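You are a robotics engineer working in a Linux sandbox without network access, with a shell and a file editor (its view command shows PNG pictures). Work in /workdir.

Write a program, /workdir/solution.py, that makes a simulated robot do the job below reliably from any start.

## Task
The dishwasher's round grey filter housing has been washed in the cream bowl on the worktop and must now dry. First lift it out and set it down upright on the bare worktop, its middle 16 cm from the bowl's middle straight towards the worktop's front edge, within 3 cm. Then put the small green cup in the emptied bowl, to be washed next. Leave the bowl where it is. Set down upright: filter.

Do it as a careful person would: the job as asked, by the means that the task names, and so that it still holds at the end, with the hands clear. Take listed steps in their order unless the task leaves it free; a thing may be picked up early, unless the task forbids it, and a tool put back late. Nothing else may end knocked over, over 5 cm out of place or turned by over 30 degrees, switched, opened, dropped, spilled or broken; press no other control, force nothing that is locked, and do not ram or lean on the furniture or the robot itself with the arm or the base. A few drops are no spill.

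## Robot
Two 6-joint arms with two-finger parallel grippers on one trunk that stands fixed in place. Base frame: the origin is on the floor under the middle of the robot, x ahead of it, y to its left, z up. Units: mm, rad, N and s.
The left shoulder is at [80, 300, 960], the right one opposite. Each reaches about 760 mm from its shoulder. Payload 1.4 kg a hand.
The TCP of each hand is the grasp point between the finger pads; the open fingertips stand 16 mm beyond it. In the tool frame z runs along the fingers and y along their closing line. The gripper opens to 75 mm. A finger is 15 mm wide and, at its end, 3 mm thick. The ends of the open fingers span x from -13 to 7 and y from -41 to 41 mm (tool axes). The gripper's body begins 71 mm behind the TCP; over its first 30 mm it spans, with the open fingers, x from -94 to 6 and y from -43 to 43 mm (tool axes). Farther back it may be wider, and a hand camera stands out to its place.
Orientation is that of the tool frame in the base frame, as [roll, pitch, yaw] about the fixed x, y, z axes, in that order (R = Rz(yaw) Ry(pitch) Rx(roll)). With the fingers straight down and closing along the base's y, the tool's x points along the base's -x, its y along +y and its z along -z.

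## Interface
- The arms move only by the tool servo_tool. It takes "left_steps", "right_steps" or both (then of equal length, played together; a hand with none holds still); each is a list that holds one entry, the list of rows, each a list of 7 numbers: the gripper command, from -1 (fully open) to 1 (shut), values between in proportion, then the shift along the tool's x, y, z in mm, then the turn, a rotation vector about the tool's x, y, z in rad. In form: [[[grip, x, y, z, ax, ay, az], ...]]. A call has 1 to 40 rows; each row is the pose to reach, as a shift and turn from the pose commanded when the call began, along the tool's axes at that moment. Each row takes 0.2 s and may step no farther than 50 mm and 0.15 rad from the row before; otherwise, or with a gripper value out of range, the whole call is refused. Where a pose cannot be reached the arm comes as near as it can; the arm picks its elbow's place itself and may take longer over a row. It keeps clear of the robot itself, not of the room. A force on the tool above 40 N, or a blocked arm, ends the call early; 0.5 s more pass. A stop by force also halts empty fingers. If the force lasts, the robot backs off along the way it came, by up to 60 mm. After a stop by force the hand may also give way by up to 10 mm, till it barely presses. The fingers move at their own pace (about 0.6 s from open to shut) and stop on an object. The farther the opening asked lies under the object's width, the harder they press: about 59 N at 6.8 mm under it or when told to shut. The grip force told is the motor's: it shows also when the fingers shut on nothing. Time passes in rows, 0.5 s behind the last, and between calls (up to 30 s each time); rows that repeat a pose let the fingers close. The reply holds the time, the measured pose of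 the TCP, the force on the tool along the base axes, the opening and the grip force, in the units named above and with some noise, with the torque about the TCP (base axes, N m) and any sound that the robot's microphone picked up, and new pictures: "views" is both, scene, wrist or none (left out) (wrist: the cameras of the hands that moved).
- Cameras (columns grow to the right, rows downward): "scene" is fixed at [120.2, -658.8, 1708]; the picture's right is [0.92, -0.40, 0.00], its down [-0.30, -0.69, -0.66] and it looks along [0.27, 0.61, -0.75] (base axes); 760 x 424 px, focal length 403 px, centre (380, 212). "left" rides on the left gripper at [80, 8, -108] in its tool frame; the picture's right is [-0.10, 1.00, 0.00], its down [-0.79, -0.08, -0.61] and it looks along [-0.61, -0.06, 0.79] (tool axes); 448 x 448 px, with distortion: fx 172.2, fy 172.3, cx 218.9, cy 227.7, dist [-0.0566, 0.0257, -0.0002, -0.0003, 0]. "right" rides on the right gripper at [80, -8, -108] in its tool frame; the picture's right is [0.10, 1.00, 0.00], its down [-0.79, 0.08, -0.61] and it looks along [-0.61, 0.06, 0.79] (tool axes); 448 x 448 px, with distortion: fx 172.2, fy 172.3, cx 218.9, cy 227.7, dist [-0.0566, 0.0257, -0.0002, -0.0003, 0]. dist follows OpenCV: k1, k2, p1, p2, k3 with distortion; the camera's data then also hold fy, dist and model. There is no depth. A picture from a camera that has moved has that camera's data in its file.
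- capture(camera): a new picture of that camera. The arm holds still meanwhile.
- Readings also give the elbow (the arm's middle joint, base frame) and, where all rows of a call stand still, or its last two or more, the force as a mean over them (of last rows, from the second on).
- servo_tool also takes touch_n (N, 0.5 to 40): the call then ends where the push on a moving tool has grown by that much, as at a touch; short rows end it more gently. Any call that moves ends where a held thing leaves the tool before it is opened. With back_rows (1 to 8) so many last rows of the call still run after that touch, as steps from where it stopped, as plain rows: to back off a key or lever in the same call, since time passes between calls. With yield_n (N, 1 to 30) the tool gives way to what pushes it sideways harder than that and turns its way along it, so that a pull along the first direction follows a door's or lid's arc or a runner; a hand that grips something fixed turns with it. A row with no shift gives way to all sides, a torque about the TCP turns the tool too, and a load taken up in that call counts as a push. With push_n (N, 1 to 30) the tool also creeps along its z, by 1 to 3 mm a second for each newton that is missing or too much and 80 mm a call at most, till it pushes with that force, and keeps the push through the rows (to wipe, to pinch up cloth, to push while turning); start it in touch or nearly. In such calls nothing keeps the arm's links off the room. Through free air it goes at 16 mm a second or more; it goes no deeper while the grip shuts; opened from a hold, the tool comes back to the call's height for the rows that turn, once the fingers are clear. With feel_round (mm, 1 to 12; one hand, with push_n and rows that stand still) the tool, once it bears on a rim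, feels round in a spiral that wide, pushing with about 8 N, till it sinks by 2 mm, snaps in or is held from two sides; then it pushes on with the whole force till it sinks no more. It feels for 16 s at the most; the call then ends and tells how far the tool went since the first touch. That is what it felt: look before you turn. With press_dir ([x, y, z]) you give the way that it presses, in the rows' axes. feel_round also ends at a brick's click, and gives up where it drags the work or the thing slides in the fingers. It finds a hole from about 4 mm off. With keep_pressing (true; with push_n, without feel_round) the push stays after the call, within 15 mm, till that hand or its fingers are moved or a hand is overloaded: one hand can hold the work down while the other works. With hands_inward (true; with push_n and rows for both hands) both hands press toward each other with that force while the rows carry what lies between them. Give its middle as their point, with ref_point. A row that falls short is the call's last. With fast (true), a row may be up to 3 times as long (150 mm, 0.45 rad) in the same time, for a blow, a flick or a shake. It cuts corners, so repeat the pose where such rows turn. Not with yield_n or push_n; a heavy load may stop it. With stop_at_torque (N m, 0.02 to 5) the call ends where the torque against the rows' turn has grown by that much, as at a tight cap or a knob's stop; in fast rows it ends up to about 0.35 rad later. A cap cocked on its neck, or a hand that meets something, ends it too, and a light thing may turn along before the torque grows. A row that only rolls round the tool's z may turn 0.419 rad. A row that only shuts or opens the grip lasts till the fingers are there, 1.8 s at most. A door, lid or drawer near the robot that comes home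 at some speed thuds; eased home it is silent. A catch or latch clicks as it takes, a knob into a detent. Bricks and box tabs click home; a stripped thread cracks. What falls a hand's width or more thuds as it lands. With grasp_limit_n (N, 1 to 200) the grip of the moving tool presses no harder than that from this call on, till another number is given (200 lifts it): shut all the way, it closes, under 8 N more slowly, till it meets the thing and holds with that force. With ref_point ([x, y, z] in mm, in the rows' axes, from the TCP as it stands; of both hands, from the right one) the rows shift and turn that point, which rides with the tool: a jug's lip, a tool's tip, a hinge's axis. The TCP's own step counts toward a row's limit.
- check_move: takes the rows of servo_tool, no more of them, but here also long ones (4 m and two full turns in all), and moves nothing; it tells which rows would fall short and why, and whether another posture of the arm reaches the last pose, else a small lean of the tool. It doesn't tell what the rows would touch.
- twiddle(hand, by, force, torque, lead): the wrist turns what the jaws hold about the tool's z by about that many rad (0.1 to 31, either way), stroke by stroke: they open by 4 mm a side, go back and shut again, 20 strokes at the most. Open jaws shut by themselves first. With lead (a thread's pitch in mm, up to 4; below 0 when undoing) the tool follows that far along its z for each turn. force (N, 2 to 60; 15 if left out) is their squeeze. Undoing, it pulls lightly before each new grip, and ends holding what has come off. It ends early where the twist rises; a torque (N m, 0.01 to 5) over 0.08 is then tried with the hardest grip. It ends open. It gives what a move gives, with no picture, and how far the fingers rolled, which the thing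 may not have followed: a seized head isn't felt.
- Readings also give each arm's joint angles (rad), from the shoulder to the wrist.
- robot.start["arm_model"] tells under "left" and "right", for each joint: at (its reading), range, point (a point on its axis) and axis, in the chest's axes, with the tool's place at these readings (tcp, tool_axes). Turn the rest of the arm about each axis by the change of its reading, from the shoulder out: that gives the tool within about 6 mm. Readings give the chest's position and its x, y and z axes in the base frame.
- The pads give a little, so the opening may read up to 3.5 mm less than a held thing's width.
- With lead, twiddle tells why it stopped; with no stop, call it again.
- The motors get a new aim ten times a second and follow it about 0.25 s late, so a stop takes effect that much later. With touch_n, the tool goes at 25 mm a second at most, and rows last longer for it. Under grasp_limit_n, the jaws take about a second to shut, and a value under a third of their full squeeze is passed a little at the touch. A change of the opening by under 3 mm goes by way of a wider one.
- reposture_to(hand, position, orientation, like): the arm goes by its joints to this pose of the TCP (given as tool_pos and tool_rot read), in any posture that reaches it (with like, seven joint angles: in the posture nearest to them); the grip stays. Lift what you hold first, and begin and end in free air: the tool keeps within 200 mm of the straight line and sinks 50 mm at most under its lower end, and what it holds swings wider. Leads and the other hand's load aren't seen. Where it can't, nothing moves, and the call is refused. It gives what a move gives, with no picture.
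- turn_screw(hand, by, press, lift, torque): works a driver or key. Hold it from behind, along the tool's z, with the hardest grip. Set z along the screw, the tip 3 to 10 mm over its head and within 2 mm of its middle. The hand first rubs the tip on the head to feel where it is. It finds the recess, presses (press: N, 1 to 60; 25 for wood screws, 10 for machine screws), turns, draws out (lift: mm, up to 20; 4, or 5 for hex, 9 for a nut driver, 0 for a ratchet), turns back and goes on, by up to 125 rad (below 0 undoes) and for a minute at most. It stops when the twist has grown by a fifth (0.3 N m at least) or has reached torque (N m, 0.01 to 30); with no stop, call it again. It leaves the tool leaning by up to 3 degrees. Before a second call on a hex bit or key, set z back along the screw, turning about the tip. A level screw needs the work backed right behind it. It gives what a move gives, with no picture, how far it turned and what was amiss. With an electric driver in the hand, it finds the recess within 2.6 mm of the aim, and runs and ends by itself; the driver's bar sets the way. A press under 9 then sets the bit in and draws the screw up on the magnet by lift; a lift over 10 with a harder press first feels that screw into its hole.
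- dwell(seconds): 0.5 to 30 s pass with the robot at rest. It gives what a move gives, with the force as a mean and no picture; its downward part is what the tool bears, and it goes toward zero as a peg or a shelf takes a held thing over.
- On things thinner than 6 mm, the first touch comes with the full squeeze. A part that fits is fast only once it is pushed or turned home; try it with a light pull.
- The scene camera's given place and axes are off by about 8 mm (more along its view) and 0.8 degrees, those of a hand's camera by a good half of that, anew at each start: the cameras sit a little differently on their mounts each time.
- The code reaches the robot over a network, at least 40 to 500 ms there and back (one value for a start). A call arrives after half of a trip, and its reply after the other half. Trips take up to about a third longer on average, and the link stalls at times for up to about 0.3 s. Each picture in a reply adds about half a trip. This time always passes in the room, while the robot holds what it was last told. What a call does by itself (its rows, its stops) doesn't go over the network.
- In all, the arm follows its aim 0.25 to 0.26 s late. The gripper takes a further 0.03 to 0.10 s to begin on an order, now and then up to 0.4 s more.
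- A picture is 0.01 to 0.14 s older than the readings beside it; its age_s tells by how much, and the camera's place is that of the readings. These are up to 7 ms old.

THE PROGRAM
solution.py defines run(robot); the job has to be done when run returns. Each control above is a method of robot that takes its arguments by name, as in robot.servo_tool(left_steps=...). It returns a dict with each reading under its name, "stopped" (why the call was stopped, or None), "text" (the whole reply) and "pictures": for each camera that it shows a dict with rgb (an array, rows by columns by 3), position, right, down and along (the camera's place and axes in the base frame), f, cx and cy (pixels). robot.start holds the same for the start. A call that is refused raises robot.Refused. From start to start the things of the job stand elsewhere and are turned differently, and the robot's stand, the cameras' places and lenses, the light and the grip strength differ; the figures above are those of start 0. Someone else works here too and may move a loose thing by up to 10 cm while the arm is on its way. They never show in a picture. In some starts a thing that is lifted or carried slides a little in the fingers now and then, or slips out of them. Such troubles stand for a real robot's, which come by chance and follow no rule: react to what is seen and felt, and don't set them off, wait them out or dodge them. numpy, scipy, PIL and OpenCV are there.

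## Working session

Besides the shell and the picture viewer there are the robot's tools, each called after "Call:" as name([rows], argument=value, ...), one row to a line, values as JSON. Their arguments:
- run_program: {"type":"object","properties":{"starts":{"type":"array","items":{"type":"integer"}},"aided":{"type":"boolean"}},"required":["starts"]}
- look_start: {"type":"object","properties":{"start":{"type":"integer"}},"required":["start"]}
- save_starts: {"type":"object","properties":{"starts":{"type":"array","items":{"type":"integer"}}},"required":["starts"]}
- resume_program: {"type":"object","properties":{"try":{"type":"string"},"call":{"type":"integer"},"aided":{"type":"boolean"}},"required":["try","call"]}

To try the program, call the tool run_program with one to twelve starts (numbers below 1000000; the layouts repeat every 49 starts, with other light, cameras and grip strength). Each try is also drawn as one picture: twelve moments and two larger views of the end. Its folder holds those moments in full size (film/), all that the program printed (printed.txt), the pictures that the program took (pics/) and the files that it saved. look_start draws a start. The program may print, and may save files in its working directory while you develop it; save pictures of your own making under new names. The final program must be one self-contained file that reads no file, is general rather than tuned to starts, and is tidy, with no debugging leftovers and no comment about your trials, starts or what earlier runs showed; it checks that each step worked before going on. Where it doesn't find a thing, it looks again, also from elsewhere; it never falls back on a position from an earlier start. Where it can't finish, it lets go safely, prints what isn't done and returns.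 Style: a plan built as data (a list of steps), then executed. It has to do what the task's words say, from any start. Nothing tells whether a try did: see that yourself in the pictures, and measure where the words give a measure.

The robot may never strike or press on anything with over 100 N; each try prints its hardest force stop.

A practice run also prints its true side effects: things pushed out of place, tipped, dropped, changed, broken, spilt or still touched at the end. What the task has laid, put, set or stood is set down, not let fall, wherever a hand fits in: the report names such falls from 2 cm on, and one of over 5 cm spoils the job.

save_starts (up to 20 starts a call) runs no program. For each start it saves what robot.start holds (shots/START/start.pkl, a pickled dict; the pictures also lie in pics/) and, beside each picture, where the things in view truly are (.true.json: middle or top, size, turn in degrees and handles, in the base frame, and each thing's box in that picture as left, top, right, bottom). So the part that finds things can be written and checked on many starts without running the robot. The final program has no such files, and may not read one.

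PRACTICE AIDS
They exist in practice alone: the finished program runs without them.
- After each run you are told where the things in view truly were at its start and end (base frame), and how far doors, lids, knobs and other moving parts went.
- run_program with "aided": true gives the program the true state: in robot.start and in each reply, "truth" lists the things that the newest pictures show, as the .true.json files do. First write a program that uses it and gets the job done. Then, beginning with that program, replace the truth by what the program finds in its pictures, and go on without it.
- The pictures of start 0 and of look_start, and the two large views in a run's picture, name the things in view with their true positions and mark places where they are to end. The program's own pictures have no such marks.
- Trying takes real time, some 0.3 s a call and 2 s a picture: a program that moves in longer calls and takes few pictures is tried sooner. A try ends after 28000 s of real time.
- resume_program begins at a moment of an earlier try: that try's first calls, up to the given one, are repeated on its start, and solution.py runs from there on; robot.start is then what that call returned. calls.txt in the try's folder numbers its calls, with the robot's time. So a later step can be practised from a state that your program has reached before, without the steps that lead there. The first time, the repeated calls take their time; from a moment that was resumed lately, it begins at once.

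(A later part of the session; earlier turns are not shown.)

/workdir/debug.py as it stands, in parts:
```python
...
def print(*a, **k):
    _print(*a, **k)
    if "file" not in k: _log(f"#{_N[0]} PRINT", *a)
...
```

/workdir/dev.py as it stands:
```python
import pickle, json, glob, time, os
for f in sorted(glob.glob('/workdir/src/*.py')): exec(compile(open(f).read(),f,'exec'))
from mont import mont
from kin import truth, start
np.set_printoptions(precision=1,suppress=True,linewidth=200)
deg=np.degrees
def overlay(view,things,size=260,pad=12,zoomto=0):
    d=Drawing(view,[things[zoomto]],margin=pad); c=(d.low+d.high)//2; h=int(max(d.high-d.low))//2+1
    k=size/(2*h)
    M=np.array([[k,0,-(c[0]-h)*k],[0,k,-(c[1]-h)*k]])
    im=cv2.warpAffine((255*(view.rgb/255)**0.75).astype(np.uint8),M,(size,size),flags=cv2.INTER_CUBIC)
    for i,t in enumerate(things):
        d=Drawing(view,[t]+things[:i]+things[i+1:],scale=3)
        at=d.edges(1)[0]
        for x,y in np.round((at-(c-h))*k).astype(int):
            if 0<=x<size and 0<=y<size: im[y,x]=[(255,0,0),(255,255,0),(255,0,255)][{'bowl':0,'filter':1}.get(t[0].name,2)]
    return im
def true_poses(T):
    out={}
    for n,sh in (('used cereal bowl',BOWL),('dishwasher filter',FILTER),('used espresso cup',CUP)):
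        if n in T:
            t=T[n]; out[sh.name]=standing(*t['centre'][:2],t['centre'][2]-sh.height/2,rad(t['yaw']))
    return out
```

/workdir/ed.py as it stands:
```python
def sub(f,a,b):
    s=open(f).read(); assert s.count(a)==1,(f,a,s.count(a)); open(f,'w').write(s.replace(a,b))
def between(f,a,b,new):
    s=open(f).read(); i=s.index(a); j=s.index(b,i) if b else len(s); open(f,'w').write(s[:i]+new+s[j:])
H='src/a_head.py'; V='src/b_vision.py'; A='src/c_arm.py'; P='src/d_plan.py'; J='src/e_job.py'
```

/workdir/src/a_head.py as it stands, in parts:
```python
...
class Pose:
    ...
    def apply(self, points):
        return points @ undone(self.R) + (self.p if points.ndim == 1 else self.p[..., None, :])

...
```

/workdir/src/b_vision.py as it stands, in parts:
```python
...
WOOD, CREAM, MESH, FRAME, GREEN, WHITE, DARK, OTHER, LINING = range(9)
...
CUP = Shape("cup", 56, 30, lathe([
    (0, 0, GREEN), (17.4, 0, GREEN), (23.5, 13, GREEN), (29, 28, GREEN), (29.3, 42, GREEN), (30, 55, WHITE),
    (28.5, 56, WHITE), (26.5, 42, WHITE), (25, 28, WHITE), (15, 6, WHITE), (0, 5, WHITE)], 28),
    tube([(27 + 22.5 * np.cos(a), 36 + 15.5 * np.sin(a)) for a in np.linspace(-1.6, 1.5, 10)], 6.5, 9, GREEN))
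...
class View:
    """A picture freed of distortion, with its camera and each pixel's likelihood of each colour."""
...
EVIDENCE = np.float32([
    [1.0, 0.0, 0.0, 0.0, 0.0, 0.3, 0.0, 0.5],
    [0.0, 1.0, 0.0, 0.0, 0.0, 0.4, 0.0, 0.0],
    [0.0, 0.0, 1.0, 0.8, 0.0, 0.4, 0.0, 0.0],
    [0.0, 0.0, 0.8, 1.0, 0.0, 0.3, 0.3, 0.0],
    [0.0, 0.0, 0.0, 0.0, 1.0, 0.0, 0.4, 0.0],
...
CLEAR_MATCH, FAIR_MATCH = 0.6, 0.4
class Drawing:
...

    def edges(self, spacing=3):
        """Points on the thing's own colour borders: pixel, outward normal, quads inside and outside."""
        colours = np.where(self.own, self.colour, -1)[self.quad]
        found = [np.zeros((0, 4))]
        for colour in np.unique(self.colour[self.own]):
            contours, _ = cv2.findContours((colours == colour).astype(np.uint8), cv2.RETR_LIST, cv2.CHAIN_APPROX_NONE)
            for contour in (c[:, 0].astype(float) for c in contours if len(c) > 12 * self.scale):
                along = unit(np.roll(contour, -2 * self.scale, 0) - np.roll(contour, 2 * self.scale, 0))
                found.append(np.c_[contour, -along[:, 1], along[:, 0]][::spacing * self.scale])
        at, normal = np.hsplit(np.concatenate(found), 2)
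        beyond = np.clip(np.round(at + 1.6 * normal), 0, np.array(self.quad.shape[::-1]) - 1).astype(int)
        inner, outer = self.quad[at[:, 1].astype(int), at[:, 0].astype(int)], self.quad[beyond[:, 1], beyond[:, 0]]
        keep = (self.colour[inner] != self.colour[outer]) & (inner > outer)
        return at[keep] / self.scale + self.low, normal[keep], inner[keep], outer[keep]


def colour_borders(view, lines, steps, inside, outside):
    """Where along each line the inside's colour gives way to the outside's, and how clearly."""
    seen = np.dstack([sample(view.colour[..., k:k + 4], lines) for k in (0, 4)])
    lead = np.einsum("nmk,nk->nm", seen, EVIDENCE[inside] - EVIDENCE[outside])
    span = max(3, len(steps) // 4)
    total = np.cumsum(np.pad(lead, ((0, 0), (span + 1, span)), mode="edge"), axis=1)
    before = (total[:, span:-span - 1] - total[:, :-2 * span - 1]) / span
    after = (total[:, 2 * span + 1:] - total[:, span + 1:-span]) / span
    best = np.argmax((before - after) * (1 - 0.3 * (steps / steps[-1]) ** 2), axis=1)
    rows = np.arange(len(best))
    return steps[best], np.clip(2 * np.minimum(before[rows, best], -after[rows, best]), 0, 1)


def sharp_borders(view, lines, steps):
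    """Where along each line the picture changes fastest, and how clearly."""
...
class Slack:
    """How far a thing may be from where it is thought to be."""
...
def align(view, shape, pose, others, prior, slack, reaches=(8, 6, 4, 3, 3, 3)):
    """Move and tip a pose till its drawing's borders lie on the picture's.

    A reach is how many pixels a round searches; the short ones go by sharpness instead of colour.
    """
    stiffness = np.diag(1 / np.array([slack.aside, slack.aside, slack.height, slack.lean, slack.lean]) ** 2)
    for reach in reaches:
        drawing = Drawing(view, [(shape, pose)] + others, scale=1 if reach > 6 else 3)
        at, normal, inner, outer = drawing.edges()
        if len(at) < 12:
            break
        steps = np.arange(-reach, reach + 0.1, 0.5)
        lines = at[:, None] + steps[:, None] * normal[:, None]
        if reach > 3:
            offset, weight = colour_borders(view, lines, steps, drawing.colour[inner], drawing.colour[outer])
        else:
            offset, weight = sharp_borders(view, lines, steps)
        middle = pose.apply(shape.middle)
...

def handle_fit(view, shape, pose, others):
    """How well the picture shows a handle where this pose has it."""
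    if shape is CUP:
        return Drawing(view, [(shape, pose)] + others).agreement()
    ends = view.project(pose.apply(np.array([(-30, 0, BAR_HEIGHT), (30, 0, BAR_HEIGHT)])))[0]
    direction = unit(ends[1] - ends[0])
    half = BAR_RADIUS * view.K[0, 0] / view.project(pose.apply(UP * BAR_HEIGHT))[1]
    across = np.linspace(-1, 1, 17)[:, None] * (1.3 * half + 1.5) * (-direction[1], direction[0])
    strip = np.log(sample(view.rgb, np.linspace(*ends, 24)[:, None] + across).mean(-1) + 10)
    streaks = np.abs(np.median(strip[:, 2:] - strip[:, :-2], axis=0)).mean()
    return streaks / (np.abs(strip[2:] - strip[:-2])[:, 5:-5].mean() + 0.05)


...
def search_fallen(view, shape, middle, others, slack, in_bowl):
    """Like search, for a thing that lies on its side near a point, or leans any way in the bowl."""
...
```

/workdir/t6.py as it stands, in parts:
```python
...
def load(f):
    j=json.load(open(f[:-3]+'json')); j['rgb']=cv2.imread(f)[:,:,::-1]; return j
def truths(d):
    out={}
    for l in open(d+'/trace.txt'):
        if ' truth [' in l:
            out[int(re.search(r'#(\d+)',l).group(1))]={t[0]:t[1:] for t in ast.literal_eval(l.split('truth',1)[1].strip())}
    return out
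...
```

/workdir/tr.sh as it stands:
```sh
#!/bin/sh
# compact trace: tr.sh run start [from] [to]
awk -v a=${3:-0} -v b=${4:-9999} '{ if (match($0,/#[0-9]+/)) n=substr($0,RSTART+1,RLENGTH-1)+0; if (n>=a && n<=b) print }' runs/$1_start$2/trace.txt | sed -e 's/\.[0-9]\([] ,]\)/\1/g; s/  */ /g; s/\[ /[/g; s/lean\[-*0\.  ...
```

Call:
run_program(starts=[2,3,4,7,8,10,11,12], aided=true)

```text
start 2: the program ran to its end; ended at 162 s after 80 calls; force stops 0; side effects: none; picture: runs/015_start2/film.png
truly, at the start (base frame, mm): dishwasher filter middle [670.0, 235.0, 968.0], turned -90.0 degrees; used espresso cup middle [507.0, -15.0, 938.0], turned -8.0 degrees; used cereal bowl middle [670.0, 235.0, 944.0], turned -90.0 degrees; dishwasher start button middle [399.0, -270.0, 828.0], slid to -0.0 (shut 0.0, open 3.0); dishwasher power button middle [399.0, 60.0, 828.0], slid to -0.0 (shut 0.0, open 3.0); used teaspoon middle [715.0, -210.0, 917.0], turned -82.0 degrees; cutlery drawer middle [651.0, 554.0, 751.0], slid to 0.0 (shut 0.0, open 420.0)
truly, at the end (base frame, mm): dishwasher filter middle [511.0, 233.0, 954.0], turned -108.0 degrees; kitchen unit worktop top [739.0, 283.0, 910.0], turned -90.0 degrees; used espresso cup middle [687.0, 230.0, 946.0], turned -7.0 degrees; used cereal bowl middle [670.0, 235.0, 944.0], turned -90.0 degrees; dishwasher start button middle [399.0, -270.0, 828.0], slid to -0.0 (shut 0.0, open 3.0)
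truly, parts that move: dishwasher start button slides from 0 (shut) to 3 (open) mm: -0 at the start, -0 to -0 on the way, -0 at the end; dishwasher power button slides from 0 (shut) to 3 (open) mm: -0 at the start, -0 to -0 on the way, -0 at the end; cutlery drawer slides from 0 (shut) to 420 (open) mm: 0 at the start, 0 to 0 on the way, 0 at the end
Done.

start 3: the program ran to its end; ended at 138 s after 72 calls; force stops 0; side effects: none; picture: runs/015_start3/film.png
truly, at the start (base frame, mm): dishwasher filter middle [620.0, 159.0, 968.0], turned -90.0 degrees; kitchen unit worktop top [689.0, 233.0, 910.0], turned -90.0 degrees; used espresso cup middle [400.0, -200.0, 938.0], turned 156.0 degrees; used cereal bowl middle [620.0, 159.0, 944.0], turned -90.0 degrees; dishwasher start button middle [349.0, -320.0, 828.0], slid to -0.0 (shut 0.0, open 3.0); dishwasher program button middle [349.0, -200.0, 828.0], slid to -0.0 (shut 0.0, open 3.0); dishwasher power button middle [349.0, 10.0, 828.0], slid to -0.0 (shut 0.0, open 3.0)
truly, at the end (base frame, mm): dishwasher filter middle [462.0, 158.0, 954.0], turned -92.0 degrees; kitchen unit worktop top [689.0, 233.0, 910.0], turned -90.0 degrees; used espresso cup middle [615.0, 166.0, 946.0], turned 173.0 degrees; used cereal bowl middle [620.0, 159.0, 944.0], turned -90.0 degrees; dishwasher start button middle [349.0, -320.0, 828.0], slid to -0.0 (shut 0.0, open 3.0); dishwasher program button middle [349.0, -200.0, 828.0], slid to -0.0 (shut 0.0, open 3.0)
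truly, parts that move: dishwasher start button slides from 0 (shut) to 3 (open) mm: -0 at the start, -0 to -0 on the way, -0 at the end; dishwasher program button slides from 0 (shut) to 3 (open) mm: -0 at the start, -0 to -0 on the way, -0 at the end; dishwasher power button slides from 0 (shut) to 3 (open) mm: -0 at the start, -0 to -0 on the way, -0 at the end
Done.

start 4: the program ran to its end; ended at 193 s after 116 calls; force stops 0; side effects: none; picture: runs/015_start4/film.png
truly, at the start (base frame, mm): dishwasher filter middle [670.0, 137.0, 968.0], turned -90.0 degrees; kitchen unit worktop top [739.0, 233.0, 910.0], turned -90.0 degrees; used espresso cup middle [489.0, -232.0, 938.0], turned -28.0 degrees; used cereal bowl middle [670.0, 137.0, 944.0], turned -90.0 degrees; dishwasher start button middle [399.0, -320.0, 828.0], slid to -0.0 (shut 0.0, open 3.0); dishwasher power button middle [399.0, 10.0, 828.0], slid to -0.0 (shut 0.0, open 3.0); used teaspoon middle [715.0, -260.0, 917.0], turned -82.0 degrees; cutlery drawer middle [651.0, 504.0, 751.0], slid to 0.0 (shut 0.0, open 420.0)
truly, at the end (base frame, mm): dishwasher filter middle [515.0, 135.0, 954.0], turned -90.0 degrees; kitchen unit worktop top [739.0, 233.0, 910.0], turned -90.0 degrees; used espresso cup middle [690.0, 135.0, 946.0], turned -6.0 degrees; used cereal bowl middle [670.0, 137.0, 944.0], turned -90.0 degrees; dishwasher start button middle [399.0, -320.0, 828.0], slid to -0.0 (shut 0.0, open 3.0)
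truly, parts that move: dishwasher start button slides from 0 (shut) to 3 (open) mm: -0 at the start, -0 to -0 on the way, -0 at the end; dishwasher power button slides from 0 (shut) to 3 (open) mm: -0 at the start, -0 to -0 on the way, -0 at the end; cutlery drawer slides from 0 (shut) to 420 (open) mm: 0 at the start, 0 to 0 on the way, 0 at the end
Done.

start 7: the program ran to its end; ended at 141 s after 81 calls; force stops 0; side effects: none; picture: runs/015_start7/film.png
truly, at the start (base frame, mm): dishwasher filter middle [670.0, 127.0, 968.0], turned -90.0 degrees; used espresso cup middle [418.0, -191.0, 938.0], turned -108.0 degrees; used cereal bowl middle [670.0, 127.0, 944.0], turned -90.0 degrees; dishwasher power button middle [399.0, 110.0, 828.0], slid to -0.0 (shut 0.0, open 3.0); dishwasher program button middle [399.0, -100.0, 828.0], slid to -0.0 (shut 0.0, open 3.0); used teaspoon middle [715.0, -160.0, 917.0], turned -82.0 degrees; kitchen unit cupboard door middle [429.0, -502.0, 510.0], turned to 0.0 degrees (shut 0.0, open 94.0)
truly, at the end (base frame, mm): dishwasher filter middle [512.0, 126.0, 954.0], turned -101.0 degrees; used espresso cup middle [682.0, 113.0, 946.0], turned -83.0 degrees; used cereal bowl middle [670.0, 127.0, 944.0], turned -90.0 degrees; dishwasher start button middle [399.0, -220.0, 828.0], slid to -0.0 (shut 0.0, open 3.0)
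truly, parts that move: dishwasher power button slides from 0 (shut) to 3 (open) mm: -0 at the start, -0 to -0 on the way, -0 at the end; dishwasher program button slides from 0 (shut) to 3 (open) mm: -0 at the start, -0 to -0 on the way, -0 at the end; kitchen unit cupboard door turns from 0 (shut) to 94 (open) degrees: 0 at the start, 0 to 0 on the way, 0 at the end; dishwasher start button slides from 0 (shut) to 3 (open) mm: -0 at the start, -0 to -0 on the way, -0 at the end
Done.

start 8: the program ran to its end; ended at 189 s after 119 calls; force stops 0; side effects: none; picture: runs/015_start8/film.png
truly, at the start (base frame, mm): dishwasher filter middle [620.0, 114.0, 968.0], turned -90.0 degrees; kitchen unit worktop top [689.0, 183.0, 910.0], turned -90.0 degrees; used espresso cup middle [621.0, -128.0, 938.0], turned 117.0 degrees; used cereal bowl middle [620.0, 114.0, 944.0], turned -90.0 degrees; dishwasher start button middle [349.0, -370.0, 828.0], slid to -0.0 (shut 0.0, open 3.0); dishwasher program button middle [349.0, -250.0, 828.0], slid to -0.0 (shut 0.0, open 3.0); dishwasher power button middle [349.0, -40.0, 828.0], slid to -0.0 (shut 0.0, open 3.0); used mug middle [500.0, 652.0, 957.0], turned -90.0 degrees; cutlery drawer middle [601.0, 454.0, 751.0], slid to 0.0 (shut 0.0, open 420.0)
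truly, at the end (base frame, mm): dishwasher filter middle [462.0, 111.0, 954.0], turned -102.0 degrees; kitchen unit worktop top [689.0, 183.0, 910.0], turned -90.0 degrees; used espresso cup middle [614.0, 117.0, 946.0], turned 159.0 degrees; used cereal bowl middle [620.0, 114.0, 944.0], turned -90.0 degrees; dishwasher start button middle [349.0, -370.0, 828.0], slid to -0.0 (shut 0.0, open 3.0); dishwasher program button middle [349.0, -250.0, 828.0], slid to -0.0 (shut 0.0, open 3.0)
truly, parts that move: dishwasher start button slides from 0 (shut) to 3 (open) mm: -0 at the start, -0 to -0 on the way, -0 at the end; dishwasher program button slides from 0 (shut) to 3 (open) mm: -0 at the start, -0 to -0 on the way, -0 at the end; dishwasher power button slides from 0 (shut) to 3 (open) mm: -0 at the start, -0 to -0 on the way, -0 at the end; cutlery drawer slides from 0 (shut) to 420 (open) mm: 0 at the start, 0 to 0 on the way, 0 at the end
Done.

start 10: the program ran to its end; ended at 146 s after 80 calls; force stops 0; side effects: none; picture: runs/015_start10/film.png
truly, at the start (base frame, mm): dishwasher filter middle [635.0, 100.0, 968.0], turned -90.0 degrees; kitchen unit worktop top [739.0, 233.0, 910.0], turned -90.0 degrees; used espresso cup middle [546.0, -96.0, 938.0], turned -35.0 degrees; used cereal bowl middle [635.0, 100.0, 944.0], turned -90.0 degrees; dishwasher start button middle [399.0, -320.0, 828.0], slid to -0.0 (shut 0.0, open 3.0); dishwasher power button middle [399.0, 10.0, 828.0], slid to -0.0 (shut 0.0, open 3.0); used teaspoon middle [715.0, -260.0, 917.0], turned -82.0 degrees; cutlery drawer middle [651.0, 504.0, 751.0], slid to 0.0 (shut 0.0, open 420.0)
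truly, at the end (base frame, mm): dishwasher filter middle [477.0, 95.0, 954.0], turned -109.0 degrees; kitchen unit worktop top [739.0, 233.0, 910.0], turned -90.0 degrees; used espresso cup middle [646.0, 94.0, 946.0], turned -31.0 degrees; used cereal bowl middle [635.0, 100.0, 944.0], turned -90.0 degrees; dishwasher start button middle [399.0, -320.0, 828.0], slid to -0.0 (shut 0.0, open 3.0); used mug middle [550.0, 702.0, 957.0], turned -90.0 degrees
truly, parts that move: dishwasher start button slides from 0 (shut) to 3 (open) mm: -0 at the start, -0 to -0 on the way, -0 at the end; dishwasher power button slides from 0 (shut) to 3 (open) mm: -0 at the start, -0 to -0 on the way, -0 at the end; cutlery drawer slides from 0 (shut) to 420 (open) mm: 0 at the start, 0 to 0 on the way, 0 at the end
Done.

start 11: the program ran to its end; ended at 154 s after 76 calls; force stops 0; side effects: none; picture: runs/015_start11/film.png
truly, at the start (base frame, mm): dishwasher filter middle [620.0, 142.0, 968.0], turned -90.0 degrees; kitchen unit worktop top [689.0, 233.0, 910.0], turned -90.0 degrees; used espresso cup middle [374.0, -180.0, 938.0], turned 32.0 degrees; used cereal bowl middle [620.0, 142.0, 944.0], turned -90.0 degrees; dishwasher start button middle [349.0, -320.0, 828.0], slid to -0.0 (shut 0.0, open 3.0); dishwasher program button middle [349.0, -200.0, 828.0], slid to -0.0 (shut 0.0, open 3.0); dishwasher power button middle [349.0, 10.0, 828.0], slid to -0.0 (shut 0.0, open 3.0)
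truly, at the end (base frame, mm): dishwasher filter middle [464.0, 140.0, 954.0], turned -99.0 degrees; kitchen unit worktop top [689.0, 233.0, 910.0], turned -90.0 degrees; used espresso cup middle [636.0, 145.0, 946.0], turned 16.0 degrees; used cereal bowl middle [620.0, 142.0, 944.0], turned -90.0 degrees; dishwasher start button middle [349.0, -320.0, 828.0], slid to -0.0 (shut 0.0, open 3.0); dishwasher program button middle [349.0, -200.0, 828.0], slid to -0.0 (shut 0.0, open 3.0)
truly, parts that move: dishwasher start button slides from 0 (shut) to 3 (open) mm: -0 at the start, -0 to -0 on the way, -0 at the end; dishwasher program button slides from 0 (shut) to 3 (open) mm: -0 at the start, -0 to -0 on the way, -0 at the end; dishwasher power button slides from 0 (shut) to 3 (open) mm: -0 at the start, -0 to -0 on the way, -0 at the end
Done.

start 12: the program ran to its end; ended at 402 s after 225 calls; force stops 0; side effects: used espresso cup was let fall 4 cm into its place; picture: runs/015_start12/film.png
truly, at the start (base frame, mm): dishwasher filter middle [620.0, 51.0, 968.0], turned -90.0 degrees; kitchen unit worktop top [689.0, 233.0, 910.0], turned -90.0 degrees; used espresso cup middle [420.0, -289.0, 938.0], turned 159.0 degrees; used cereal bowl middle [620.0, 51.0, 944.0], turned -90.0 degrees; dishwasher start button middle [349.0, -320.0, 828.0], slid to -0.0 (shut 0.0, open 3.0); dishwasher program button middle [349.0, -200.0, 828.0], slid to -0.0 (shut 0.0, open 3.0); dishwasher power button middle [349.0, 10.0, 828.0], slid to -0.0 (shut 0.0, open 3.0)
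truly, at the end (base frame, mm): dishwasher filter middle [468.0, 66.0, 954.0], turned -93.0 degrees; kitchen unit worktop top [689.0, 233.0, 910.0], turned -90.0 degrees; used espresso cup middle [445.0, -110.0, 932.0], turned 136.0 degrees; used cereal bowl middle [620.0, 51.0, 944.0], turned -90.0 degrees; dishwasher start button middle [349.0, -320.0, 828.0], slid to -0.0 (shut 0.0, open 3.0)
truly, parts that move: dishwasher start button slides from 0 (shut) to 3 (open) mm: -0 at the start, -0 to -0 on the way, -0 at the end; dishwasher program button slides from 0 (shut) to 3 (open) mm: -0 at the start, -0 to -0 on the way, -0 at the end; dishwasher power button slides from 0 (shut) to 3 (open) mm: -0 at the start, -0 to -0 on the way, -0 at the end
Setback: the left arm stopped short: stopped in row 10 (left hand): the held thing left the tool; the commanded pose is now the measured one
Setback: the cup isn't in the right hand's picture
Setback: the cup isn't in the right hand's picture
Setback: the cup isn't in the right hand's picture
Setback: the cup isn't in the right hand's picture
Setback: the cup isn't in the right hand's picture
Not done: put the cup in the bowl
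```

```bash
cd /workdir && ./tr.sh 015 12 0 150 | grep -v -e 'cmd-read' -e 'reach err' -e mount -e ' STEP ' | cut -c1-200
```

```text
 #3 truth [('filter', [620, 51, 968], -90, 0), ('cup', [420, -289, 938], 159, 0), ('bowl', [620, 51, 944], -90, 0)]
 #3 search bowl r420 fit 1.00 d[75 26 5] [626 56. 915] lean[-0 -1] yaw0
 #3 search bowl r420 fit 1.00 d[76 25 5] [626 55 915] lean[-0 -1] yaw0
 #3 search filter r20 fit 0.99 d[3 -0 1. ] [630 54 925. ] lean[-0. -0] yaw-87
 #3 search cup r420 fit 0.77 d[-113 -324 -0] [436 -294 909]  yaw162
#5 SURVEY {'bowl': '[626 55 910. ]  yaw0', 'filter': '[630 54 924. ]  yaw-87', 'cup': '[436 -294 910. ]  yaw162'}
 choose filter left cost 0.15 az-24 t48 r35 -> az-37 t48 r170 place [466 55 910. ]  yaw-100
 #9 truth [('filter', [620, 51, 968], -90, 0), ('cup', [420, -289, 938], 159, 0), ('bowl', [620, 51, 944], -90, 0)]
 #9 search bowl r45 fit 0.69 d[-5 -1 -6. ] [621. 55 904] lean[1 0] yaw-0
 #9 in bowl fit 0.65
 #9 sight filter moved False shift [3 6 4] twist [-1 -0 0. ] [625 56 926] lean[-1 0] yaw-92
 choose filter left cost 0.12 az-30 t49 r40 -> az-37 t48 r166 place [466 55 910. ]  yaw-100
 #12 truth [('filter', [620, 51, 968], -90, 0), ('cup', [420, -289, 938], 159, 0), ('bowl', [620, 51, 944], -90, 0)]
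 #12 search bowl r20 fit 0.75 d[0 2 0] [627 57 910] lean[-0 0] yaw-0
 #12 in bowl fit 0.68
 #12 sight filter moved False shift [2 2 4] twist [-1 -1. -0. ] [625 56. 926] lean[-1 0] yaw-92
 #14 truth [('filter', [620, 51, 968], -90, 0), ('cup', [420, -289, 938], 159, 0), ('bowl', [620, 51, 944], -90, 0)]
 #14 search bowl r20 fit 0.70 d[0 0. -0] [627 55 909] lean[-0 -0] yaw-0
 #14 in bowl fit 0.65
 #14 sight filter moved False shift [2 2 4] twist [-1. -0 -0. ] [625 56 926. ] lean[-0 0] yaw-92
 #22 truth [('filter', [456, 53, 1026], -98, 9), ('cup', [420, -289, 938], 159, 0), ('bowl', [620, 51, 944], -90, 0)]
 #22 in hand [8 -27 26] planned [9 -27 27] turn [0 -0 -0] [468 54 983] lean[-5 -6] yaw-100
 #22 search bowl r45 fit 0.65 d[5 -12 -1] [630 44 908] lean[2 2] yaw0
 #22 sight bowl moved False shift [-7 20 -1] twist [-3 -3. -0. ] [626 55 910. ]  yaw0
 #36 truth [('filter', [470, 29, 954], -99, 0), ('cup', [420, -289, 938], 159, 0), ('bowl', [620, 51, 944], -90, 0)]
 #36 in hand [8 -31 27] planned [9 -27 27] turn [-1 -2 -1] [471 50 907] lean[-3 -1] yaw-100
 #37 withdrawn w29, end err [-0 -0 -34] from [467 54 989]
 #38 truth [('filter', [470, 29, 954], -99, 0), ('cup', [420, -289, 938], 159, 0), ('bowl', [620, 51, 944], -90, 0)]
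 #38 search filter r40 fit 0.96 d[-2 -2 1] [469. 48 908] lean[-3 -1] yaw-100
 #42 truth [('filter', [470, 29, 954], -99, 0), ('cup', [420, -289, 938], 159, 0), ('bowl', [620, 51, 944], -90, 0)]
 #42 search bowl r130 fit 0.63 d[-1 -0 5] [626 54 915] lean[-0 -1] yaw0
 #42 search bowl r130 fit 1.00 d[-1 -0 5] [626. 55 915] lean[-0 -1] yaw0
 #42 search filter r130 fit 1.00 d[4. -21. -0] [475 29 909] lean[0 -0] yaw81
 #42 search cup r130 fit 0.71 d[0 -0 -0] [436 -295 909] lean[0. -0] yaw164
#44 SURVEY {'bowl': '[626. 55 910. ]  yaw0', 'filter': '[475 29 910. ]  yaw81', 'cup': '[436 -295 910. ]  yaw164'}
 choose filter right cost 0.07 az40 t41 r78 -> az39 t41 r68 place [466. 55 910. ]  yaw80
 #48 truth [('filter', [470, 29, 954], -99, 0), ('cup', [420, -289, 938], 159, 0), ('bowl', [620, 51, 944], -90, 0)]
 #48 search filter r45 fit 0.92 d[0 -6 12] [477 22 922] lean[-1. -2] yaw85
 #48 sight filter moved False shift [4 4 -12] twist [1. 2 -0. ] [475 29 910. ]  yaw85
 choose filter right cost 0.06 az44 t41 r83 -> az49 t41 r77 place [466. 55 910. ]  yaw90
 #51 truth [('filter', [470, 29, 954], -99, 0), ('cup', [420, -289, 938], 159, 0), ('bowl', [620, 51, 944], -90, 0)]
 #51 search filter r20 fit 0.99 d[-0. 1 0. ] [475 31 910. ] lean[-0. 0] yaw85
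 #51 sight filter moved False shift [3 2 -12] twist [1. 1 0. ] [475 29 910. ]  yaw85
 #55 truth [('filter', [470, 29, 954], -99, 0), ('cup', [420, -289, 938], 159, 0), ('bowl', [620, 51, 944], -90, 0)]
 #55 search filter r20 fit 0.92 d[0 0 0] [476 30 910] lean[0 0] yaw85
 #55 sight filter moved False shift [2 2 -12] twist [0 1 0. ] [475 29 910. ]  yaw85
 #61 truth [('filter', [456, 53, 979], -94, 1), ('cup', [420, -289, 938], 159, 0), ('bowl', [620, 51, 944], -90, 0)]
 #61 in hand [17 18 32] planned [16 19 30] turn [-1 0 0] [462 55 934] lean[1 -0] yaw90
 #61 search bowl r45 fit 0.73 d[4 10 -2] [631 66 907] lean[0 -0] yaw-0
 #61 sight bowl moved False shift [-1 -7 -7] twist [0. 2 -0. ] [626. 55 910. ]  yaw-0
 #73 truth [('filter', [468, 66, 954], -93, 0), ('cup', [420, -289, 938], 159, 0), ('bowl', [620, 51, 944], -90, 0)]
 #73 in hand [20 21 33] planned [16 19 30] turn [-2 1 0] [468 57 915] lean[-0 0] yaw90
 #74 withdrawn w39, end err [-1 2 -35] from [465 56 1002]
 #75 truth [('filter', [468, 66, 954], -93, 0), ('cup', [420, -289, 938], 159, 0), ('bowl', [620, 51, 944], -90, 0)]
 #75 search filter r40 fit 0.94 d[-1 0 0] [467 57 915] lean[-0 0] yaw90
 #79 truth [('filter', [468, 66, 954], -93, 0), ('cup', [420, -289, 938], 159, 0), ('bowl', [620, 51, 944], -90, 0)]
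 #79 search bowl r130 fit 0.64 d[-1 0 6] [625 55 916] lean[-0 -0] yaw0
 #79 search bowl r130 fit 1.00 d[-0 0 5] [625 55 915] lean[-0 -1] yaw0
 #79 search filter r130 fit 1.00 d[3 10. -0] [472 67 909] lean[-0. -0] yaw87
 #79 search cup r130 fit 0.75 d[-0 -0 -0] [436 -295 909]  yaw164
#81 SURVEY {'bowl': '[625 55 910. ]  yaw0', 'filter': '[472 67 910. ]  yaw87', 'cup': '[436 -295 910. ]  yaw164'}
 choose cup right cost 1.09 az4 t55 r270 -> az30 t55 r9 place [625 55 917. ]  yaw-170
 #85 truth [('filter', [468, 66, 954], -93, 0), ('cup', [420, -289, 938], 159, 0), ('bowl', [620, 51, 944], -90, 0)]
 #85 search cup r45 fit 0.90 d[-14 -10 -2] [419 -307 907] lean[-4 4] yaw159
 #85 sight cup moved False shift [6 -3 -7. ] twist [4 -2 0] [436 -295 910. ]  yaw160
 choose cup right cost 1.31 az10 t50 r233 -> az20 t50 r168 place [461 -95 910. ]  yaw170
 #88 truth [('filter', [468, 66, 954], -93, 0), ('cup', [420, -289, 938], 159, 0), ('bowl', [620, 51, 944], -90, 0)]
 #88 search cup r20 fit 0.80 d[1 0 -0] [438 -294 909] lean[-0 -0] yaw160
 #88 sight cup moved False shift [5 -4 -6] twist [4 -2. 0] [436 -295 910. ]  yaw160
 #92 truth [('filter', [468, 66, 954], -93, 0), ('cup', [420, -289, 938], 159, 0), ('bowl', [620, 51, 944], -90, 0)]
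 #92 search cup r20 fit 0.79 d[-0 0 -1. ] [436 -295. 909. ] lean[0 -0] yaw160
 #92 sight cup moved False shift [5 -4 -5] twist [3 -1 0] [436 -295 910. ]  yaw160
 #98 truth [('filter', [468, 66, 954], -93, 0), ('cup', [439, -95, 963], 170, 6), ('bowl', [620, 51, 944], -90, 0)]
 #98 in hand [10 -1 10] planned [13. 0. 10] turn [0 1. -0] [458 -100 935] lean[0 -1] yaw170
 #112 truth [('filter', [468, 66, 954], -93, 0), ('cup', [456, -90, 938], 170, 0), ('bowl', [620, 51, 944], -90, 0)]
 #112 in hand [10 -3 15] planned [13. 0. 10] turn [-1. 2 1] [475 -94 908] lean[1 0] yaw169
 #113 withdrawn w75, end err [-3. 1 -34] from [470 -97 954]
 #114 truth [('filter', [468, 66, 954], -93, 0), ('cup', [456, -90, 938], 170, 0), ('bowl', [620, 51, 944], -90, 0)]
 #114 search cup r40 fit 0.68 d[0 3. 2] [477 -91 911] lean[1 -2. ] yaw169
 #118 truth [('filter', [468, 66, 954], -93, 0), ('cup', [456, -90, 938], 170, 0), ('bowl', [620, 51, 944], -90, 0)]
 #118 search bowl r130 fit 0.63 d[-0 0 6] [625 55 916] lean[-0 -1. ] yaw0
 #118 search bowl r130 fit 1.00 d[-0 -0 5] [625 55. 915] lean[-0 -1] yaw0
 #118 search filter r130 fit 1.00 d[-0 0 -0] [472 67 909]  yaw86
 #118 search cup r130 fit 0.78 d[-4 3 0] [471 -90 910] lean[0 -0] yaw172
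#120 SURVEY {'bowl': '[625 55. 910. ]  yaw0', 'filter': '[472 67 910. ]  yaw86', 'cup': '[471 -90 910. ]  yaw172'}
 choose cup left cost 0.79 az-38 t55 r66 -> az-40 t55 r18 place [625 55. 917. ]  yaw170
 #124 truth [('filter', [468, 66, 954], -93, 0), ('cup', [456, -90, 938], 170, 0), ('bowl', [620, 51, 944], -90, 0)]
 #124 search cup r45 fit 0.84 d[-2 21 -1. ] [468 -70 909. ] lean[-1 0] yaw172
 #124 sight cup moved False shift [-6 -4 -0] twist [-1 -3 -0] [471 -90 910. ]  yaw172
 choose cup left cost 0.67 az-38 t55 r86 -> az-40 t55 r29 place [625 55. 917. ]  yaw170
 #127 truth [('filter', [468, 66, 954], -93, 0), ('cup', [456, -90, 938], 170, 0), ('bowl', [620, 51, 944], -90, 0)]
 #127 search cup r20 fit 0.70 d[-3 0 0] [467 -90. 910] lean[-0 0] yaw172
 #127 sight cup moved False shift [-2 -5 -1] twist [-1 -3 -0] [471 -90 910. ]  yaw172
 #130 truth [('filter', [468, 66, 954], -93, 0), ('cup', [456, -90, 938], 170, 0), ('bowl', [620, 51, 944], -90, 0)]
 #130 search cup r20 fit 0.62 d[-0 0 -1] [471 -90 908] lean[-0 -0] yaw172
 #130 sight cup moved False shift [-1 -5 0] twist [-1 -2 -0] [471 -90 910. ]  yaw172
 #135 !! stopped in row 10 (left hand): the held thing left the tool; the commanded pose is now the measured one ['clock: 220.7', 'stopped in row 10 (left hand): the held thing left the tool; the comm
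#135 PRINT Setback: the left arm stopped short: stopped in row 10 (left hand): the held thing left the tool; the commanded pose is now the measured one
 #138 withdrawn w74, end err [-2. 0. -31] from [484 -58. 1061]
 #142 truth [('filter', [468, 66, 954], -93, 0), ('cup', [445, -110, 932], 136, 67), ('bowl', [620, 51, 944], -90, 0)]
 #142 search bowl r130 fit 0.64 d[-0 0 5] [626. 55. 915] lean[-0 -1. ] yaw0
 #142 search bowl r130 fit 1.00 d[-0 0 5] [625 55. 915] lean[-0 -1] yaw0
 #142 search filter r130 fit 1.00 d[0 0 0] [473 67 910] lean[-0 -0] yaw87
 #142 search cup r130 fit 0.40 d[-39 -9 -0] [432 -100 909]  yaw6
 #142 fallen cup fit 0.94 [476 -103 926] lean[32 -55] yaw133
#144 SURVEY {'bowl': '[625 55. 910. ]  yaw0', 'filter': '[473 67 910. ]  yaw87', 'cup': '[476 -103 926] lean[32 -55] yaw133'}
 choose cup right cost 1.50 az32 t30 r115 -> az90 t35 r59 place [490 -63 910. ]  yaw30
 #148 truth [('filter', [468, 66, 954], -93, 0), ('cup', [445, -110, 932], 136, 67), ('bowl', [620, 51, 944], -90, 0)]
 #148 search cup r45 fit 0.56 d[12 1 -4] [488 -101. 923] lean[35 -57] yaw134
 #148 search cup r130 fit 0.54 d[10 1 -5] [486 -101 921] lean[35 -54] yaw136
 #148 sight cup moved False shift [-6 -5 -1] twist [3 -1 0] [476 -102 928] lean[35 -57] yaw134
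 choose cup right cost 1.52 az32 t33 r121 -> az90 t35 r50 place [490 -62 910. ]  yaw30
```

View /workdir/runs/015_start12/fits.jpg

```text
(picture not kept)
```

```bash
cd /workdir && python - <<'E'
from ed import *
sub(V,'''    def edges(self, spacing=3):''','''    def quads_at(self, pixels):
        columns, rows = np.clip(np.round((pixels - self.low) * self.scale), 0, self.quad.shape[::-1] - np.ones(2)).T
        return self.quad[rows.astype(int), columns.astype(int)]

    def edges(self, spacing=3):''')
between(V,'''        beyond = np.clip(np.round(at + 1.6''','''

def colour_borders''','''        at = at / self.scale + self.low
        inner, outer = self.quads_at(at), self.quads_at(at + 1.6 * normal / self.scale)
        keep = (self.colour[inner] != self.colour[outer]) & (inner > outer)
        return at[keep], normal[keep], inner[keep], outer[keep]
''')
between(V,'''    at, normal, inner, outer = drawing.edges()
    telling''','''

def handle_fit''','''    at, normal, _, _ = drawing.edges()
    inside, outside = (drawing.colour[drawing.quads_at(at + side * normal)] for side in (-1.2, 1.2))
    telling = np.abs(EVIDENCE[inside] - EVIDENCE[outside]).max(1) > 0.55
    if telling.sum() < 20:
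        return 0.0
    steps = np.arange(-5, 5.1, 0.5)
    lines = at[:, None] + steps[:, None] * normal[:, None]
    offset, clear = colour_borders(view, lines, steps, inside, outside)
    sharp_offset, sharp = sharp_borders(view, lines, steps)
    shaded = np.isin(inside, (CREAM, LINING)) * sharp * (np.abs(sharp_offset) < 1.6)  # shaded cream looks like wood
    return float(np.maximum(clear * (np.abs(offset) < 2.1), CLEAR_MATCH * shaded)[telling].mean())
''')
E
cat > t9.py <<'E'
from t6 import *
d='runs/015_start12'; TT=truths(d)
for f in sorted(glob.glob(d+'/pics/*right.png')):
    n=int(os.path.basename(f)[:3])
    if n<148 or n>170: continue
    v=View(load(f)); mid=np.array(TT[n]['cup'][0],float)
    fit,p=search_fallen(v,CUP,mid,[],Slack(30,20,0),False); print(n,round(fit,2),p.apply(CUP.middle),deg(p.lean))
E
python t9.py; (python t6.py runs/013* runs/014_start1? > /tmp/a.txt 2>&1 &) ; python t6.py runs/014_start? > /tmp/b.txt 2>&1; sleep 8; cat /tmp/a.txt /tmp/b.txt | cut -c5- | sed 's/lean 0\/0//g; s/\. / /g; s/  */ /g'
```

```text
start0 #3 m0.67 | filter [-0 1 -2.] m0.73 | cup [-4 14 0.] m0.72 0.8s
start0 #50 m0.67 | filter [ 2 3 -2.] m1.00 | cup [-4 14 0.] m0.70 1.3s
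start1 #3 m0.99 | filter [ 1 0 -2.] m0.91 | cup [13 1 0.] m0.78 1.3s
start1 #86 m0.99 | filter [ 1 0 -2.] m1.00 | cup [ 31 -282 -109.] lean 0/11 m0.78 1.4s
start2 #3 m0.78 | filter [ 2 3 -2.] m0.94 | cup [-10 -0 0.] m0.76 0.9s
start2 #73 m0.91 | filter NONE ([341.0, -149.0, 40.0], 29.0, 87) | cup [-12 -2 0.] m0.75 2.9s
start22 #3 m0.84 | filter [-0 -5 -2.] m0.83 | cup [ 1 12 0.] m0.76 1.0s
start10 #3 m0.82 | filter [ 1 -2 -2.] m0.71 | cup [-7 7 0.] m0.76 1.0s
start11 #3 m0.37 | filter [ 4 -1 -2.] m0.88 | cup [ -4 -10 0.] m0.83 1.2s
start11 #80 m0.63 | filter [ 0 -2 -2.] m1.00 | cup [-248 -358 -100.] lean 0/8 m0.80 1.4s
start12 #3 m0.80 | filter [ 4 -1 -2.] m0.89 | cup [ 9 -10 0.] m0.72 0.9s
start12 #48 m0.63 | filter [-0 -4 -2.] m1.00 | cup [ 12 -11 0.] m0.75 0.8s
start12 #76 m0.60 | filter [-0 -4 -2.] m1.00 | cup [ 9 -4 6.] lean 72/67 m0.73 3.7s
start13 #3 m0.89 | filter [ 1 2 -2.] m0.96 | cup [10 3 0.] m0.68 0.9s
start13 #97 m1.00 | filter [-1 1 -2.] m1.00 | cup [-9 4 4.] lean 0/68 m0.11 0.8s
start2 #3 m0.77 | filter [ 1 3 -2.] m0.92 | cup [-12 -0 0.] m0.76 0.7s
start2 #96 m0.94 | filter [-2 3 -2.] m1.00 | cup [-12 -1 0.] m0.78 1.1s
start2 #154 m0.94 | filter [-1 3 -2.] m0.98 | cup [-188 -249 -8.] m0.77 1.3s
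start3 #3 m0.45 | filter [ 3 -1 -2.] m0.67 | cup [14 -9 0.] m0.80 1.3s
start3 #88 m0.45 | filter [-2 -0 -2.] m0.97 | cup [9 8 6.] lean 70/67 m0.86 3.6s
start4 #3 m0.83 | filter [-1 -3 -2.] m0.83 | cup [-12 -11 0.] m0.80 1.0s
start4 #49 m0.84 | filter [-3 -2 -2.] m1.00 | cup [-10 -8 0.] m0.73 1.3s
start4 #193 m0.87 | filter [-3 -1 -2.] m0.98 | cup [-10 1 0.] m0.84 1.7s
start5 #3 m0.96 | filter [ 0 -0 -2.] m0.92 | cup [10 4 0.] m0.67 1.2s
start6 #3 m0.86 | filter [-0 -2 -2.] m0.85 | cup [ 9 -2 0.] m0.79 1.3s
start6 #51 m0.93 | filter [-1 -2 -2.] m0.92 | cup [11 -1 0.] m0.81 1.4s
start7 #3 m0.63 | filter [-1 3 -2.] m0.45 | cup [ 6 13 0.] m0.83 1.5s
ked
start7 #98 m0.69 | filter [ 1 -2 -2.] m0.99 | cup [-6 13 -1.] m0.27 1.8s
start8 #3 m0.85 | filter [ 0 -2 -2.] m0.93 | cup [ 5 -12 0.] m0.86 1.0s
start8 #95 m0.77 | filter [ 1 -1 -2.] m1.00 | cup [-109 -172 -103.] lean 0/8 m0.76 0.9s
start8 #159 m0.86 | filter [ 1 -1 -2.] m1.00 | cup [ 6 -3 -1.] m0.34 1.1s
start9 #3 m0.72 | filter [-1 -1 -2.] m0.83 | cup [ 6 -0 0.] m0.81 1.0s
```

```bash
cd /workdir && ls runs/015_start12/pics | grep png | tr '\n' ' '; head -12 runs/015_start12/calls.txt | cut -c1-150; sed -n 140,175p runs/015_start12/calls.txt | cut -c1-100
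```

```text
000_left.png 000_right.png 000_scene.png 003_scene.png 010_left.png 014_left.png 016_left.png 027_left.png 044_left.png 046_left.png 052_scene.png 059_right.png 063_right.png 068_right.png 075_right.png 089_right.png 092_right.png 097_scene.png 104_right.png 108_right.png 112_right.png 120_right.png 135_right.png 138_right.png 142_scene.png 149_left.png 152_left.png 155_left.png 169_scene.png 175_right.png 179_right.png 186_scene.png 192_right.png 196_right.png 198_right.png 205_scene.png 211_right.png 215_right.png 221_scene.png 227_right.png 231_right.png 233_right.png 239_scene.png 245_right.png 248_right.png 251_right.png 257_scene.png 1 1.3 s reposture_to
2 2.4 s reposture_to
3 2.5 s capture
4 4.6 s reposture_to
5 5.5 s reposture_to
6 6.8 s servo_tool
7 12.9 s servo_tool
8 14.2 s servo_tool
9 15.1 s servo_tool
10 17.3 s servo_tool
11 19.7 s servo_tool
12 20.5 s servo_tool
140 231.8 s reposture_to
141 232.6 s reposture_to
142 232.8 s capture
143 235.4 s reposture_to
144 236.3 s reposture_to
145 239.3 s servo_tool
146 243.1 s servo_tool
147 244.4 s servo_tool
148 245.2 s servo_tool
149 250.6 s servo_tool
150 252.8 s servo_tool
151 253.6 s servo_tool
152 256.0 s servo_tool
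153 258.6 s servo_tool
154 259.5 s reposture_to
155 263.3 s servo_tool
156 264.2 s reposture_to
157 264.3 s capture
158 267.1 s reposture_to
159 267.9 s reposture_to
160 270.9 s servo_tool
161 274.8 s servo_tool
162 276.0 s servo_tool
163 276.9 s servo_tool
164 280.1 s servo_tool
165 282.6 s servo_tool
166 283.4 s servo_tool
167 286.3 s servo_tool
168 287.2 s servo_tool
169 289.3 s servo_tool
170 291.8 s servo_tool
171 292.6 s reposture_to
172 296.9 s servo_tool
173 297.8 s reposture_to
174 297.9 s capture
175 300.5 s reposture_to
```

```bash
cd /workdir && cat > t9.py <<'E'
from t6 import *
d='runs/015_start12'; ims=[]
for n in (175,179,192,196,198,233):
    v=View(load(f'{d}/pics/{n}_right.png')); mid=np.array([465,-105,932.])
    fit,p=search_fallen(v,CUP,mid,[],Slack(30,20,0),False); print(n,round(fit,2),p.apply(CUP.middle),deg(p.lean))
    ims.append(overlay(v,[(CUP,p)],260,20))
cv2.imwrite('view/m.png',np.hstack(ims)[:,:,::-1])
E
python t9.py
```

```text
175 0.58 [ 456.9 -121.4  941.1] 66.57546812953544
179 0.46 [ 453.8 -117.7  941.5] 66.00079075255458
192 0.62 [ 454.8 -120.3  942.6] 67.51940398011762
196 0.38 [ 453.4 -114.4  941.9] 66.28961380952005
198 0.36 [ 453.4 -114.2  944.3] 69.36753614298394
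233 0.37 [ 455.9 -123.2  944.5] 64.49550978722507
```

View /workdir/view/m.png

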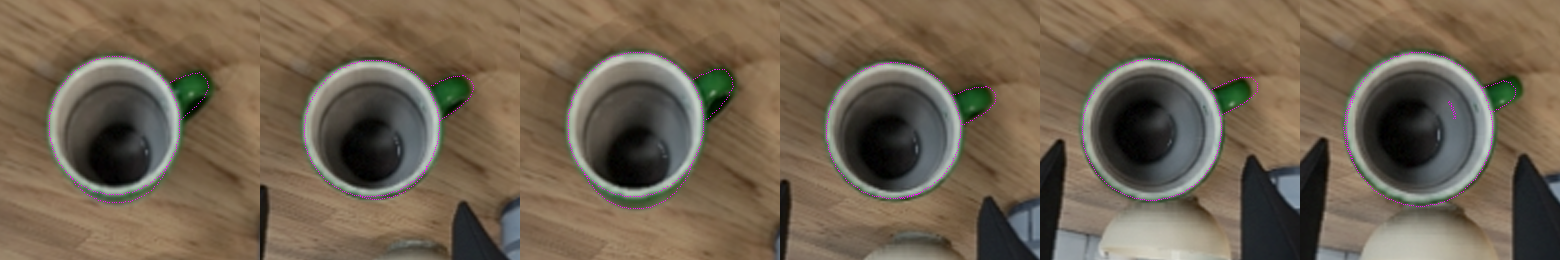

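```bash
cd /workdir && python - <<'E'
from ed import *
sub(V,'''(29.3, 42, GREEN), (30, 55, WHITE),
    (28.5, 56, WHITE),''','''(29.3, 42, GREEN), (30, 55, GREEN),
    (29.1, 56, WHITE),''')
sub(V,"np.isin(inside, (CREAM, LINING)) * sharp * (np.abs(sharp_offset) < 1.6)  # shaded cream looks like wood","np.isin(inside, (CREAM, LINING, WHITE)) * sharp * (np.abs(sharp_offset) < 1.6)  # these may look like wood")
E
python t9.py
```

```text
175 0.65 [ 453.6 -121.2  943.3] 65.32009523655731
179 0.52 [ 453.5 -119.5  943.1] 66.55515403229177
192 0.64 [ 453.3 -120.9  943.9] 65.74336016294437
196 0.47 [ 453.3 -115.9  942.7] 66.7444779973616
198 0.4 [ 456.1 -117.8  945.2] 71.82013613926645
233 0.5 [ 455.6 -117.2  944.1] 69.88409018384162
```

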